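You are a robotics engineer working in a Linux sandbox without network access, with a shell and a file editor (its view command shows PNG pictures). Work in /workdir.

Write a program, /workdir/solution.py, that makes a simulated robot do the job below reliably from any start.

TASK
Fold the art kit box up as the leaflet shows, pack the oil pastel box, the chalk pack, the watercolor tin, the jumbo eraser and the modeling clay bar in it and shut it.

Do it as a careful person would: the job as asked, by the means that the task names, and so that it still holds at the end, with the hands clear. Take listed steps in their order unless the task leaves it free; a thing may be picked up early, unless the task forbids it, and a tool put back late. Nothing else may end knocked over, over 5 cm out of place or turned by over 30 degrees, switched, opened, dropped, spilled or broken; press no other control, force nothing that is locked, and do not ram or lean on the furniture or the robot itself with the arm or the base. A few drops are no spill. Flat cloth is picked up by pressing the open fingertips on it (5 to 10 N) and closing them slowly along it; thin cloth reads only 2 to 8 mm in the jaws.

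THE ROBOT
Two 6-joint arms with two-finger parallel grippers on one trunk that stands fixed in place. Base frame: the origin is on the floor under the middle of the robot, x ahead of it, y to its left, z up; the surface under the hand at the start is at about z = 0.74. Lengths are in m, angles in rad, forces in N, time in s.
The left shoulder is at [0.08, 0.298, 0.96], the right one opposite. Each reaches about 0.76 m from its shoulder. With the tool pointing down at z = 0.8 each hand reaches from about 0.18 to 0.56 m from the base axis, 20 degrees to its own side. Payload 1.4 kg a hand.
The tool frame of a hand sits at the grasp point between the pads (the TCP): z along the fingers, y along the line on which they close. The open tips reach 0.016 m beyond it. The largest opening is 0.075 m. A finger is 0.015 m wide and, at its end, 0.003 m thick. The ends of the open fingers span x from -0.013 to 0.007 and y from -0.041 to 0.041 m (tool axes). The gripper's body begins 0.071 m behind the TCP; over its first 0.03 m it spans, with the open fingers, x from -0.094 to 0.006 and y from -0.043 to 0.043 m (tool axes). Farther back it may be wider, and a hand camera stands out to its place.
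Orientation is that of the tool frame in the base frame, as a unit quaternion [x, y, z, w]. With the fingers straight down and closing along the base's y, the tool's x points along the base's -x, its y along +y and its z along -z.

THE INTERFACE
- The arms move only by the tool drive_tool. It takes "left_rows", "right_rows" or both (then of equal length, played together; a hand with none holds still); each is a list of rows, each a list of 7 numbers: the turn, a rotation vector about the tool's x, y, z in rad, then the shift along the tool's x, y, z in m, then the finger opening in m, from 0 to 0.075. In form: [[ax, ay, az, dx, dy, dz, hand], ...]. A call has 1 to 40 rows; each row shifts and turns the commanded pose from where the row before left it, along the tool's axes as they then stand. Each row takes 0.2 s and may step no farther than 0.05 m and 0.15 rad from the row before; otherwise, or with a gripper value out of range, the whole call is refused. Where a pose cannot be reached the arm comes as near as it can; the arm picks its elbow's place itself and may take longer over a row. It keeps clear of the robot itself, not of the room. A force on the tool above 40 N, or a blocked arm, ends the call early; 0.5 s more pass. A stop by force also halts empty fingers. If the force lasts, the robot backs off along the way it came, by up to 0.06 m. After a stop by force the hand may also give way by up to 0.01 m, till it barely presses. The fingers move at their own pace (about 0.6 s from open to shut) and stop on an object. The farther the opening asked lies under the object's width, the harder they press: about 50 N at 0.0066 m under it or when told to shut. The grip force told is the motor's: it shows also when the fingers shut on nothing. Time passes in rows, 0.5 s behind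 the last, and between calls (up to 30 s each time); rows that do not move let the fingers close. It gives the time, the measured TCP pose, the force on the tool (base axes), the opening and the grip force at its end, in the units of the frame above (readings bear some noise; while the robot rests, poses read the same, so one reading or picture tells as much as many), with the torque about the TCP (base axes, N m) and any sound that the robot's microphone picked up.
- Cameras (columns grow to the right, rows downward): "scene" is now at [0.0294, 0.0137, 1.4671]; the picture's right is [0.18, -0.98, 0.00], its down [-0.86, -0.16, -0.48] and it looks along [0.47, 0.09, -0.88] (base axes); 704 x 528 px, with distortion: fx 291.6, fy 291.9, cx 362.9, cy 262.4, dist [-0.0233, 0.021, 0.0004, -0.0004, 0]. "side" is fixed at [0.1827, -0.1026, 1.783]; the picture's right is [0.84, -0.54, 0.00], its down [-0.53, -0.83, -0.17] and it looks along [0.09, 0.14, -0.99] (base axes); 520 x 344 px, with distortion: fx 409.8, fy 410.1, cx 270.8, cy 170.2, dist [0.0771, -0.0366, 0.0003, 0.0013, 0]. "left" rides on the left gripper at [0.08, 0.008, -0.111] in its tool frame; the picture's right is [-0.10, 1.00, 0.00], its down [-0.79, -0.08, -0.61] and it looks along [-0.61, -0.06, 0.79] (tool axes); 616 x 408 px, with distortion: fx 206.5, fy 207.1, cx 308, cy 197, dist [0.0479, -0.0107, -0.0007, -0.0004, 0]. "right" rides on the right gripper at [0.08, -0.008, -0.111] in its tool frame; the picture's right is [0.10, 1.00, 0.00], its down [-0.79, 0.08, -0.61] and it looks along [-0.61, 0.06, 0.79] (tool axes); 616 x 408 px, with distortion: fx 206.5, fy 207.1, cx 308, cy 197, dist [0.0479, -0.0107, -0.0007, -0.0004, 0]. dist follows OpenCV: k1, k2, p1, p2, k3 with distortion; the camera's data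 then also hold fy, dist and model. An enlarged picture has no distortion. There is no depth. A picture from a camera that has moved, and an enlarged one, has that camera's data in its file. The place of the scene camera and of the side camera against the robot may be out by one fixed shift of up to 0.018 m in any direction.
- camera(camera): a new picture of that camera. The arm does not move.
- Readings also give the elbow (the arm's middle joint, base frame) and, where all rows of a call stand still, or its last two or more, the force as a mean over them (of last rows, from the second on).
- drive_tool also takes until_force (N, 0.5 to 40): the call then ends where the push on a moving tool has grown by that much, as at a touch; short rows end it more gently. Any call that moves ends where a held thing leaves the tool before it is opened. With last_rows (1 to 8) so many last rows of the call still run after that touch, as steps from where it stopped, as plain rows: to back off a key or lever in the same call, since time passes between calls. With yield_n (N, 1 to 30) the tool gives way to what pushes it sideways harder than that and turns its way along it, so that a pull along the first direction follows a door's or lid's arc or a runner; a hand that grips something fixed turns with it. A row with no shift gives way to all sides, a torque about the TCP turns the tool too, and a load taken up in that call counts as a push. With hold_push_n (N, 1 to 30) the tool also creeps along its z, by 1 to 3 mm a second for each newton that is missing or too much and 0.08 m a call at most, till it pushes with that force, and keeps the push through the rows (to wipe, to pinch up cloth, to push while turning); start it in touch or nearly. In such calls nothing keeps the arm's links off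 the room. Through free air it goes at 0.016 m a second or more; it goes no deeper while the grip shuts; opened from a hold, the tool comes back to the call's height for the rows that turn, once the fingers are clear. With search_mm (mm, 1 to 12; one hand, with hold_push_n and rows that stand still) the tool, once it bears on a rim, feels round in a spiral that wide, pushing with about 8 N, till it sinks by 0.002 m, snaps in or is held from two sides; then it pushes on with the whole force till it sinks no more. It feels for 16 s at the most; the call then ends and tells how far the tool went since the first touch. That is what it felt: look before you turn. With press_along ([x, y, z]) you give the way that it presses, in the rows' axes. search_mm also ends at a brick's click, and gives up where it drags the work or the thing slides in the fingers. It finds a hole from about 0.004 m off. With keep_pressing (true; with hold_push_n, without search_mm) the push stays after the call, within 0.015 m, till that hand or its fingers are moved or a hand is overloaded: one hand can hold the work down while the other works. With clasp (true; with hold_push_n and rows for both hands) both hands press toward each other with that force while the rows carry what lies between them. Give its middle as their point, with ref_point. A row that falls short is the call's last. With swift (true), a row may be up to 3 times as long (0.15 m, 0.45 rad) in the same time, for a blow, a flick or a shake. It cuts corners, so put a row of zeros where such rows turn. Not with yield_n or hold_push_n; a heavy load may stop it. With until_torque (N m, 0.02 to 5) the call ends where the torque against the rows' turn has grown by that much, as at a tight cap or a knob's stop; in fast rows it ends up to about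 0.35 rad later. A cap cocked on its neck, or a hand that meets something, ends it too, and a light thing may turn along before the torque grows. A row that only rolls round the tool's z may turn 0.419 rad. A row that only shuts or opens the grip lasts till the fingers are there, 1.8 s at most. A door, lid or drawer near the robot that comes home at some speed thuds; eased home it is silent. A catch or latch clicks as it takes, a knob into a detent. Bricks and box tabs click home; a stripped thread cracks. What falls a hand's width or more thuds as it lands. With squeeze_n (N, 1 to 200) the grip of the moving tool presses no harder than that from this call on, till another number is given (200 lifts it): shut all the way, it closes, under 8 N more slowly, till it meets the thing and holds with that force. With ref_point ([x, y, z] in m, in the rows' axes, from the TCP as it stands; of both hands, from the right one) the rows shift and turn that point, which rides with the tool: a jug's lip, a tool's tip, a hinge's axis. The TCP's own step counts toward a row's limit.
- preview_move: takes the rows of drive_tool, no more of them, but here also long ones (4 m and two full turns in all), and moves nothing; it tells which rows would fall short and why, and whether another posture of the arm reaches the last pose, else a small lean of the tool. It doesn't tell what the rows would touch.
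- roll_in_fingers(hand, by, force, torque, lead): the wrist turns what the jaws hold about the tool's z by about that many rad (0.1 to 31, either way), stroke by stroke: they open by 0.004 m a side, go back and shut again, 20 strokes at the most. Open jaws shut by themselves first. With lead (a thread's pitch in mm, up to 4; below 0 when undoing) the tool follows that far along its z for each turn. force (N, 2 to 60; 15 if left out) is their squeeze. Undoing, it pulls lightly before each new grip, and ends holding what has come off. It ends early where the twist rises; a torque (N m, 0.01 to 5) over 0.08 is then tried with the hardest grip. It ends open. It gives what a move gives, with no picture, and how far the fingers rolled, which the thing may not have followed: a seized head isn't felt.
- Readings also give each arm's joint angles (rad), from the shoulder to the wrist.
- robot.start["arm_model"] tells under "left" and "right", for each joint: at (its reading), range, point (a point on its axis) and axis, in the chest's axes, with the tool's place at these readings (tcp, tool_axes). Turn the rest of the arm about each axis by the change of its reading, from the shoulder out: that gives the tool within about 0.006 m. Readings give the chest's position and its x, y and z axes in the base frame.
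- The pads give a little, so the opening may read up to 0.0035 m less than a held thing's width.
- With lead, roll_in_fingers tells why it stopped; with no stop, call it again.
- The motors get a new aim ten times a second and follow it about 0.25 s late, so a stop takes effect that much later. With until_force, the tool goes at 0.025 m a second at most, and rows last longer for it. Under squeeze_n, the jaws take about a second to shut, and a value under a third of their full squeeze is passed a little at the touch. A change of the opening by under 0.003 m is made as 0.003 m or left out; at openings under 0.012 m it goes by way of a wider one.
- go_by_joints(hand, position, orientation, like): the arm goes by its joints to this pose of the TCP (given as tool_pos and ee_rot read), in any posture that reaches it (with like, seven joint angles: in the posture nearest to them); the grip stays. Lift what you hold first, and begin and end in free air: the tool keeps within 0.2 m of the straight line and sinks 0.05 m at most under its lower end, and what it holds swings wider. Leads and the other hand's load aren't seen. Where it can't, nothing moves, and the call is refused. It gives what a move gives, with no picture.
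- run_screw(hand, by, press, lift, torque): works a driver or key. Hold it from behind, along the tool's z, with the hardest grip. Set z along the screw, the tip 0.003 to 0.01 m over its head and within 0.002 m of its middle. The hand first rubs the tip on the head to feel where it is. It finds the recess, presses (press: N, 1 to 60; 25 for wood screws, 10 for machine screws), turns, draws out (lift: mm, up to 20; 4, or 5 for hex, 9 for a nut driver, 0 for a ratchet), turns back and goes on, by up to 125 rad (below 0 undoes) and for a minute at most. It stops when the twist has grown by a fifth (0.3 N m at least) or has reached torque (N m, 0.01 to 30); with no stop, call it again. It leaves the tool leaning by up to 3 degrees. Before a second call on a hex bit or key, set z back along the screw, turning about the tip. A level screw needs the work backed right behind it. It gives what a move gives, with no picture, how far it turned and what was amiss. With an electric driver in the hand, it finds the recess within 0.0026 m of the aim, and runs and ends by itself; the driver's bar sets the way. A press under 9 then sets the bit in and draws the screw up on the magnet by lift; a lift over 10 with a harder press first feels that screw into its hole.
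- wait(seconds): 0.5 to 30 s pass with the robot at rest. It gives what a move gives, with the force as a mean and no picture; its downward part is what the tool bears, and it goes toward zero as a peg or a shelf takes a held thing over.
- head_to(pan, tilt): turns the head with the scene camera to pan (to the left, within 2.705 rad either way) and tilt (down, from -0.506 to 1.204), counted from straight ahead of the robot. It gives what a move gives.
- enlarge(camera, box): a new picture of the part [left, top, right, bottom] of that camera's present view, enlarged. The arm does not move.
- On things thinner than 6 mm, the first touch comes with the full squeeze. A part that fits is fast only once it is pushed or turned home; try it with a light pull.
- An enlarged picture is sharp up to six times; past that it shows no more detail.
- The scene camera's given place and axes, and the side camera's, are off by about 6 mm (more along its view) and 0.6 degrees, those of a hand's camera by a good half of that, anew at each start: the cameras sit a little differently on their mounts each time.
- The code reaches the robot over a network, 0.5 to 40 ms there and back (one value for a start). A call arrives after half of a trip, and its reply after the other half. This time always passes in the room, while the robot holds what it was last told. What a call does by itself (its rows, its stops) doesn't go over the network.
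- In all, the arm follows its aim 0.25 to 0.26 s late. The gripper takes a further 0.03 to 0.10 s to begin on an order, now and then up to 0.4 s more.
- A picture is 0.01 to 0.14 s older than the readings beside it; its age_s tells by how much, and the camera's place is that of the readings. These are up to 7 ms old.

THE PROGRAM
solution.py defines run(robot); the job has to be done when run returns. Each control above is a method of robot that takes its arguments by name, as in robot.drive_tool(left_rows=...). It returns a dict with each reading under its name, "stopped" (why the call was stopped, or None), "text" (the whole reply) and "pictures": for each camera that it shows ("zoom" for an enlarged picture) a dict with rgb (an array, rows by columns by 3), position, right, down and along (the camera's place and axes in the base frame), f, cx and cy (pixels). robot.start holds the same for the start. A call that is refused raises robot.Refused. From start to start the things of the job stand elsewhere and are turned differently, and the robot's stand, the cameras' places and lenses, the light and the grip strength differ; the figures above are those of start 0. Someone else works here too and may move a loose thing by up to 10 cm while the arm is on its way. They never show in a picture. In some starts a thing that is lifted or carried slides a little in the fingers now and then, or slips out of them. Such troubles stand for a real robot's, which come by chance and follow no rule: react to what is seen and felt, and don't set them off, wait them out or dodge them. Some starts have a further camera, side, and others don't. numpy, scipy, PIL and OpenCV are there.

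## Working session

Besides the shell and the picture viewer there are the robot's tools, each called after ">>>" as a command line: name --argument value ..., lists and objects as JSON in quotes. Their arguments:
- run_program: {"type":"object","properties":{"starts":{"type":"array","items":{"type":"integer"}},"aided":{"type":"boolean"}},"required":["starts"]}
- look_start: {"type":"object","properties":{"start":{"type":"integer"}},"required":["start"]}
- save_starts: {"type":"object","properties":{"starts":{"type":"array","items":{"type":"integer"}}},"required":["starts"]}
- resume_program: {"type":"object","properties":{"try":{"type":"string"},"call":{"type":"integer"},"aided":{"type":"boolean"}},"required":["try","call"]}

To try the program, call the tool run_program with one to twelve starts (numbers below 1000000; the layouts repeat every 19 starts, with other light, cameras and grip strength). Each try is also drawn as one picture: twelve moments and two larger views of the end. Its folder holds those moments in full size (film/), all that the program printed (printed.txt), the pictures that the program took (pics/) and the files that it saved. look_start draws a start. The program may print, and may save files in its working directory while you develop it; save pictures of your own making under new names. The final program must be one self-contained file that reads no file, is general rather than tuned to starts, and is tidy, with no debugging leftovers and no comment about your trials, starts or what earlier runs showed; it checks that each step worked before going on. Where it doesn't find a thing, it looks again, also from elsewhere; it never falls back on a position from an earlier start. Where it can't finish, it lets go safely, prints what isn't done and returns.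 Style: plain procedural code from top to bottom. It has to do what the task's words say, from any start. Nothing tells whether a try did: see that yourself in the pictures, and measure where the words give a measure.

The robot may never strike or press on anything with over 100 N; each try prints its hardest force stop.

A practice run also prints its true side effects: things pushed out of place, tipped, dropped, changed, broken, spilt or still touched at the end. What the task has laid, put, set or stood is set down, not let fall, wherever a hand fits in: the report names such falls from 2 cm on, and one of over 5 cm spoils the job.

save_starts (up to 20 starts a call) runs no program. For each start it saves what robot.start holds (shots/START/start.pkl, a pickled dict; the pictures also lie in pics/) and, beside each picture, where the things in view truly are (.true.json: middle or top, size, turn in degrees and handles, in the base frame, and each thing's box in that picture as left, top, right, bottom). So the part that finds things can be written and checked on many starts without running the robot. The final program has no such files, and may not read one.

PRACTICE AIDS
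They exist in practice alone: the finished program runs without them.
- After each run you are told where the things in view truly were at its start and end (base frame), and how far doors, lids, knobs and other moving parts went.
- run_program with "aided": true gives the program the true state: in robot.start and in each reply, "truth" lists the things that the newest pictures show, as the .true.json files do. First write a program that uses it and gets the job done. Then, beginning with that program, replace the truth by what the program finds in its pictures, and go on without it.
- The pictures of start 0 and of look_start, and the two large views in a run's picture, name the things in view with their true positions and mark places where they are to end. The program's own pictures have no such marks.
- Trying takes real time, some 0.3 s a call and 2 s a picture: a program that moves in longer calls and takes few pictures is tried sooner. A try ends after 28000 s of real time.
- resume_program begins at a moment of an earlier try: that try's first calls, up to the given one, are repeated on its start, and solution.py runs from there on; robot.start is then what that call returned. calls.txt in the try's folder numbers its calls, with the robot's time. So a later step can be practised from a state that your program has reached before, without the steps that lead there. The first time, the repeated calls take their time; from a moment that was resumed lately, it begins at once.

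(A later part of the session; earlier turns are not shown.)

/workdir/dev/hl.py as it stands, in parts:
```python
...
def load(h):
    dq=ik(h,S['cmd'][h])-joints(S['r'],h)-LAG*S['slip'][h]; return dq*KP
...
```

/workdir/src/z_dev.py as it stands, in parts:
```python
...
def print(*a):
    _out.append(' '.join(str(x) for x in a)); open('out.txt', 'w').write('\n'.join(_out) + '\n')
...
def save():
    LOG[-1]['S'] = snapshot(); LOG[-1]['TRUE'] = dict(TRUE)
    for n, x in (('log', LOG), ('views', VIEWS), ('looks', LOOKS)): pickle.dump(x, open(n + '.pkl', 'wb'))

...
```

View /workdir/runs/109_start1011/film.png

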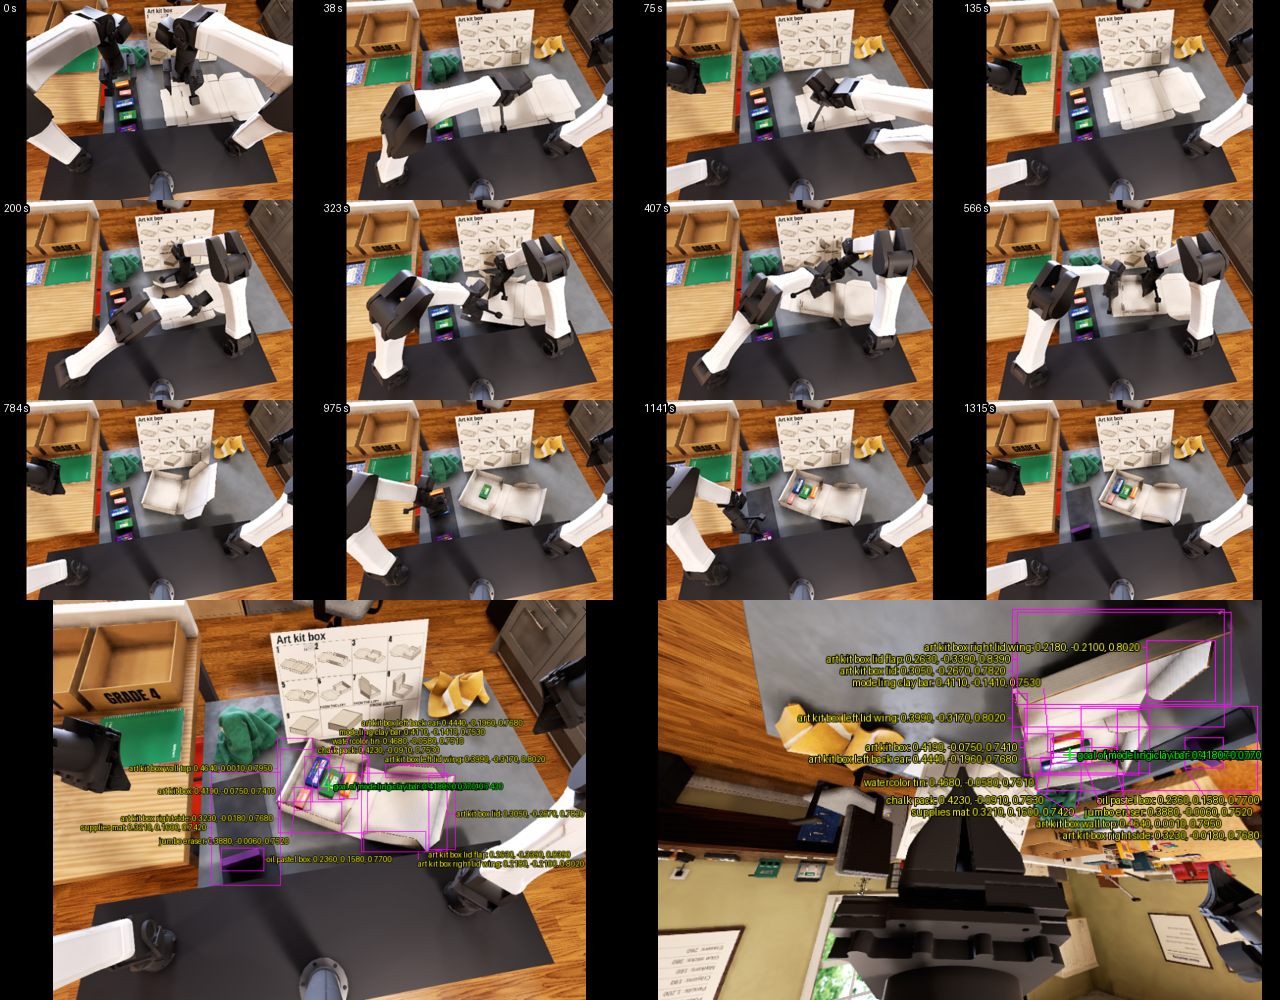

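```bash
cd /workdir; ls runs/109_start1009 runs/109_start1009/film | head -40; awk '$2>1030 && $2<1200' runs/109_start1011/calls.txt | awk '{printf "%s:%s:%s ", $1,$2,substr($4,1,3)}'; echo; grep -v "drive_tool$\|enlarge$\|preview_move$\|camera$" runs/109_start1010/calls.txt | head -20 | cut -c1-200; python3 - <<'E'
from PIL import Image, ImageDraw
import glob
ims=[]
for s in range(1000,1012):
    f=sorted(glob.glob(f'/workdir/runs/109_start{s}/film/*'))
    f=[x for x in f if x.endswith(('.png','.jpg'))]
    im=Image.open(f[-1]).convert('RGB'); W,H=im.size
    im=im.crop((int(W*.36),int(H*.22),int(W*.76),int(H*.68))).resize((400,345),Image.LANCZOS); ImageDraw.Draw(im).text((4,4),str(s)+' '+f[-1].split('/')[-1],fill='yellow'); ims.append(im)
M=Image.new('RGB',(1600,1035))
for k,im in enumerate(ims): M.paste(im,(k%4*400,k//4*345))
M.save('/tmp/ends.png')
E
```

```text
runs/109_start1009:
calls.txt
film
film.png
pics
printed.txt
solution.py

runs/109_start1009/film:
00_0s.png
01_40s.png
02_66s.png
03_121s.png
04_174s.png
05_263s.png
06_331s.png
07_459s.png
08_636s.png
09_835s.png
10_928s.png
11_1032s.png
485:1031.5:dri 486:1036.1:dri 487:1037.6:dri 488:1040.3:dri 489:1042.0:pre 490:1046.3:dri 491:1046.3:pre 492:1048.6:dri 493:1049.6:dri 494:1050.3:dri 495:1051.0:dri 496:1051.7:dri 497:1052.4:dri 498:1053.2:dri 499:1053.9:dri 500:1056.0:dri 501:1056.0:pre 502:1060.2:dri 503:1060.2:enl 504:1060.2:enl 505:1060.3:enl 506:1060.9:enl 507:1061.4:enl 508:1064.3:pre 509:1069.5:dri 510:1069.5:pre 511:1071.8:dri 512:1072.7:dri 513:1073.4:dri 514:1074.1:dri 515:1074.8:dri 516:1075.6:dri 517:1076.3:dri 518:1078.4:dri 519:1078.5:pre 520:1083.7:dri 521:1083.7:enl 522:1083.7:enl 523:1083.8:enl 524:1084.6:enl 525:1085.0:enl 526:1088.0:pre 527:1092.9:dri 528:1092.9:pre 529:1095.3:dri 530:1096.2:dri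 531:1096.9:dri 532:1097.6:dri 533:1098.3:dri 534:1099.1:dri 535:1099.8:dri 536:1100.5:dri 537:1102.6:dri 538:1102.7:pre 539:1107.5:dri 540:1107.5:enl 541:1107.5:enl 542:1107.5:enl 543:1108.2:enl 544:1108.7:enl 545:1111.6:pre 546:1114.9:dri 547:1114.9:pre 548:1117.3:dri 549:1118.2:dri 550:1118.9:dri 551:1119.6:dri 552:1120.3:dri 553:1121.1:dri 554:1121.8:dri 555:1122.5:dri 556:1124.6:dri 557:1124.7:pre 558:1127.8:dri 559:1127.8:enl 560:1127.8:enl 561:1127.9:enl 562:1128.6:enl 563:1129.0:enl 564:1132.0:pre 565:1137.6:dri 566:1137.6:pre 567:1139.9:dri 568:1140.8:dri 569:1141.5:dri 570:1142.3:dri 571:1143.0:dri 572:1143.7:dri 573:1144.4:dri 574:1145.1:dri 575:1145.8:dri 576:1148.0:dri 577:1148.1:pre 578:1153.4:dri 579:1153.4:enl 580:1153.5:enl 581:1153.5:enl 582:1154.2:enl 583:1154.4:enl 584:1157.4:pre 585:1161.0:dri 586:1161.0:pre 587:1163.3:dri 588:1164.2:dri 589:1164.9:dri 590:1165.7:dri 591:1166.4:dri 592:1167.1:dri 593:1167.8:dri 594:1168.5:dri 595:1169.2:dri 596:1170.0:dri 597:1170.7:dri 598:1172.8:dri 599:1172.9:pre 600:1176.4:dri 601:1176.4:enl 602:1176.4:enl 603:1176.5:enl 604:1177.1:enl 605:1177.3:enl 606:1180.3:pre 607:1186.5:dri 608:1186.5:pre 609:1188.8:dri 610:1189.7:dri 611:1190.5:dri 612:1191.2:dri 613:1191.9:dri 614:1192.6:dri 615:1193.3:dri 616:1194.0:dri 617:1194.7:dri 618:1197.1:dri 619:1197.2:pre 
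3 6.2 s go_by_joints
4 6.9 s go_by_joints
5 8.2 s head_to
103 181.0 s go_by_joints
104 181.8 s go_by_joints
171 340.3 s go_by_joints
172 341.1 s go_by_joints
211 420.9 s go_by_joints
212 421.7 s go_by_joints
330 647.2 s go_by_joints
331 648.0 s go_by_joints
548 1140.0 s wait
```

View /tmp/ends.png

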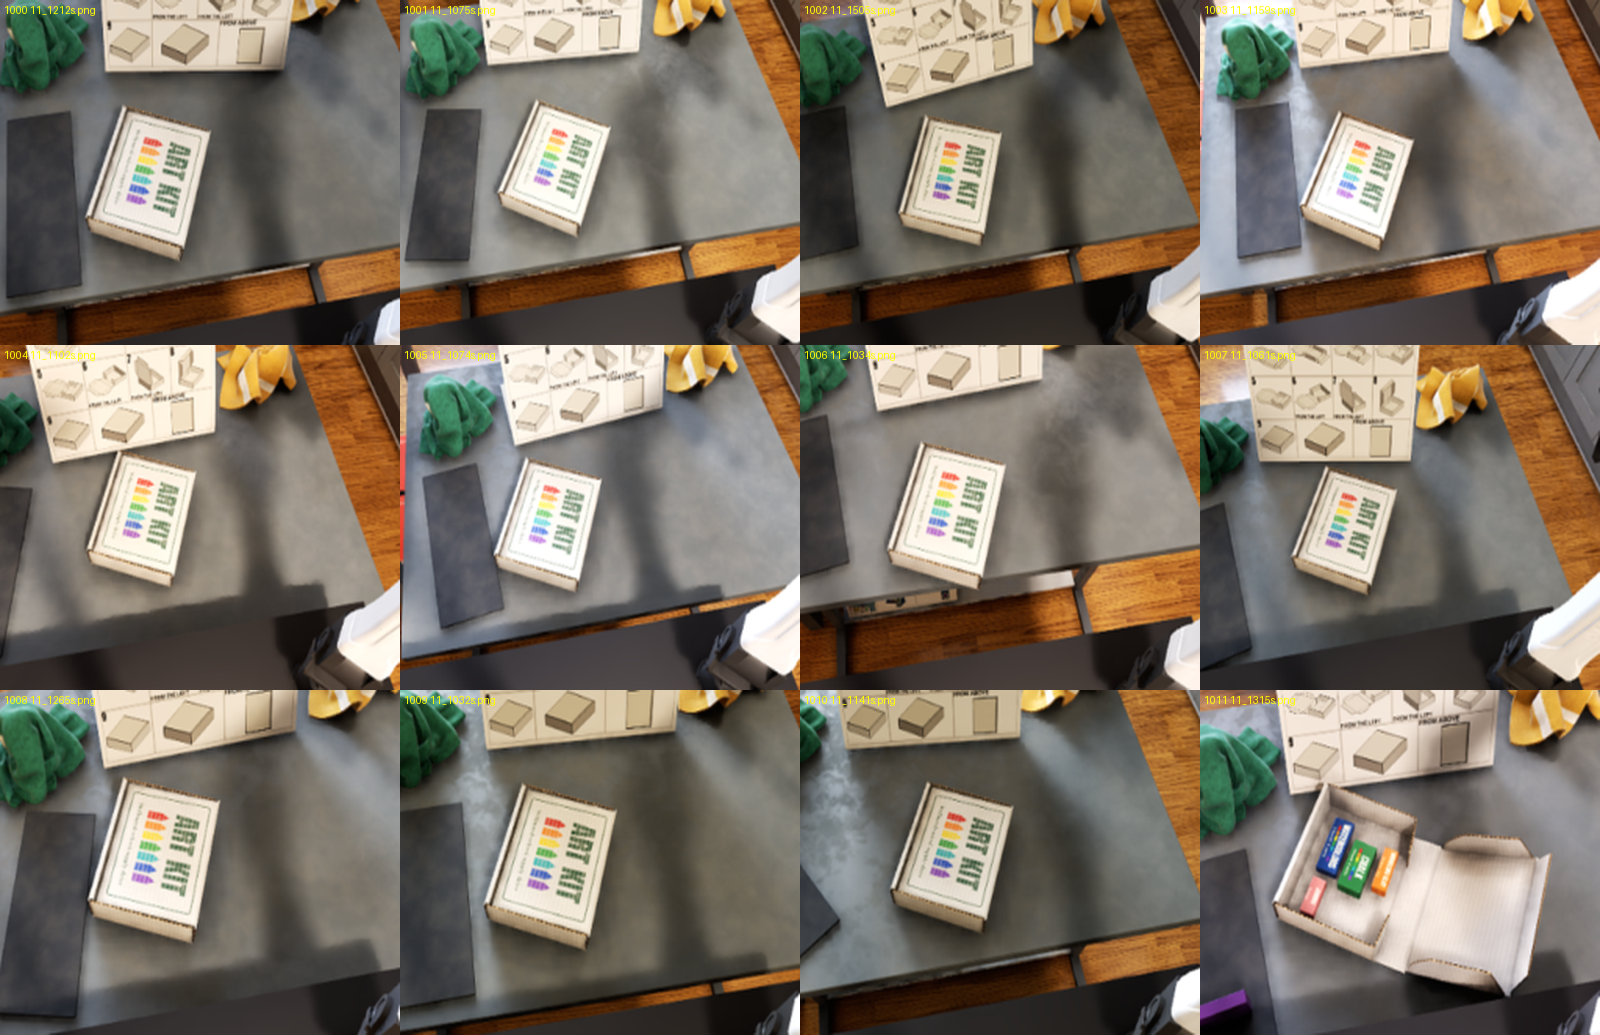

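```bash
cd /workdir; python3 - <<'E'
from PIL import Image, ImageDraw
import glob,json,numpy as np
fs=sorted(glob.glob('/workdir/runs/109_start1011/pics/*_zoom.png'),key=lambda f:int(f.split('/')[-1].split('_')[0]))
ims=[]
for f in fs:
    n=int(f.split('/')[-1].split('_')[0])
    j=json.load(open(f[:-4]+'.json'))
    if n<470 or j['position'][2]<1.3: continue
    d=np.array([0.215,0.155,0.755])-j['position']; z=d@j['along']; u=j['cx']+j['f']*(d@j['right'])/z; v=j['cy']+j['f']*(d@j['down'])/z
    im=Image.open(f).convert('RGB'); r=0.09*j['f']/z
    if not(r<u<im.size[0]-r*0.5 and r<v<im.size[1]-r*.3): continue
    im=im.crop((int(u-r),int(v-r),int(u+r),int(v+r))).resize((200,200),Image.LANCZOS); ImageDraw.Draw(im).text((4,4),str(n),fill='yellow'); ims.append(im)
ims=ims[:24]
M=Image.new('RGB',(1600,200*((len(ims)+7)//8)))
for k,im in enumerate(ims): M.paste(im,(k%8*200,k//8*200))
M.save('/tmp/pastel.png'); print(len(ims))
E
cmp solution.py runs/109_start1011/solution.py && echo same; grep -n "#" solution.py | grep -v "^.*# -----" | cut -c1-170
```

```text
24
same
20:STIFFNESS = np.array([80, 80, 80, 10, 10.5, 10])            # of the joints' drives, N m / rad
21:FLEX = np.radians([0.05, 0.05, 0.06, 0.4, 0.4, 0.4])        # give beyond the encoders, rad / N m
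22:SAG = np.radians([0, 0.1, 0.1, 0.5, 0, 0])                  # the same under the arm's own weight
23:LAG = np.radians([0.32, 0.8, 0.55, 0.45, 0.45, 0.42])       # by which friction holds a joint back
24:TIP = np.array([0.001, 0, 0.016])                           # end of the shut fingers, tool axes
28:# Balls that fill an arm: link (0 tool, 1 wrist, 2 forearm, 3 upper arm), middle and radius in mm, and
29:# 1 if there is a mirrored twin, 2 if both ride on the fingers.
175:# Box frame: origin under the middle of the floor, u along the front wall and away from the robot,
176:# v toward the front wall, z up. Lengths in this frame are in mm.
272:# A stop on a hand's way is a dict: the tool's true pose T, the opening w, and the force f that
273:# the tool point `at` is to exert there. The soft joints are told so much beyond it as that takes.
283:S = {}      # what is known: the robot, its last readings and commands, the box, the calibration
658:# A view is an enlarged picture with the true pose of its camera ('eye'). The box is found in views by
659:# laying its edges over them. What is fitted is a row of numbers; several rows are tried at once.
704:    view['scale'] = view['f'] / np.linalg.norm(np.mean(points, 0) - eye[:3, 3]) / 1000      # pixels for a mm
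1604:NEAREST_GRASP = 0.226      # from this x on, the hand has room beside the stand
1605:# Length, width and height; hue and its leeway; range of saturation; the squeeze that it takes; its place and way in the box.
1808:FOLDING_PLACE, PACKING_PLACE = (0.405, -0.1, -8), (0.42, -0.08, -26)      # where the arms reach best: x, y, degrees
```

View /tmp/pastel.png

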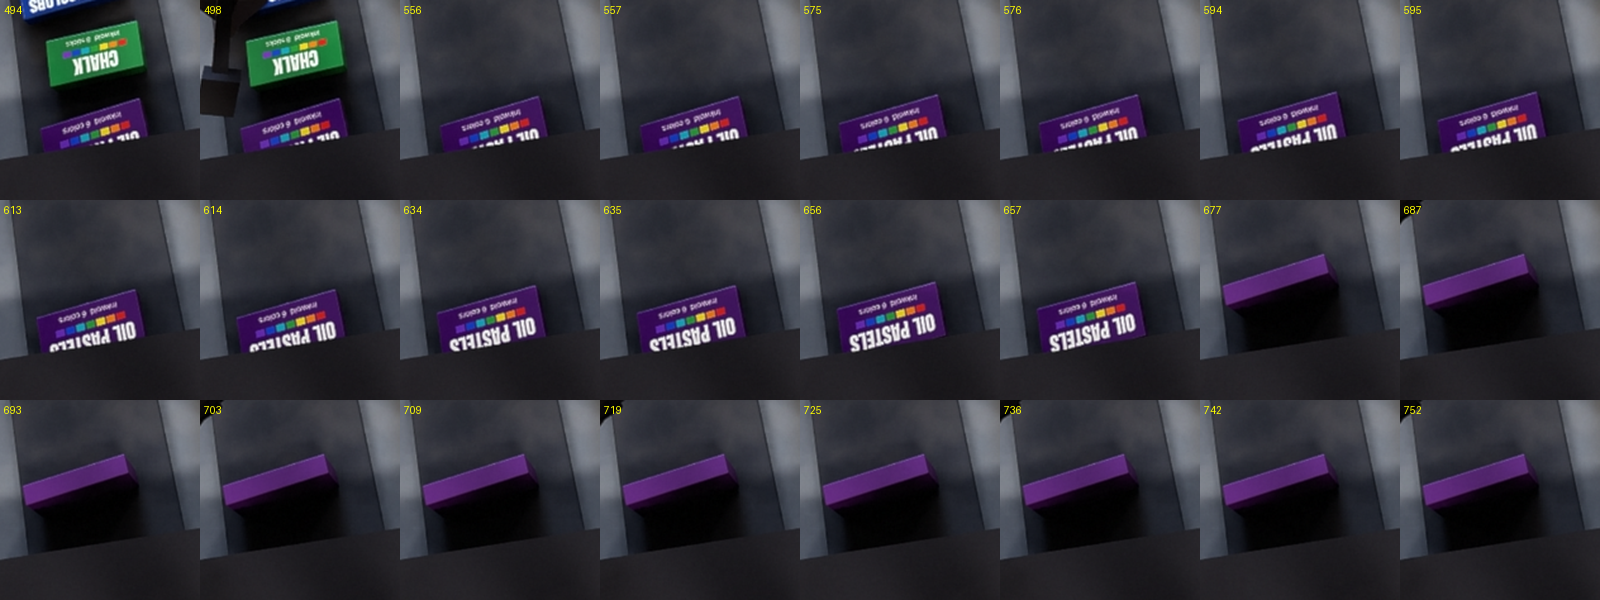

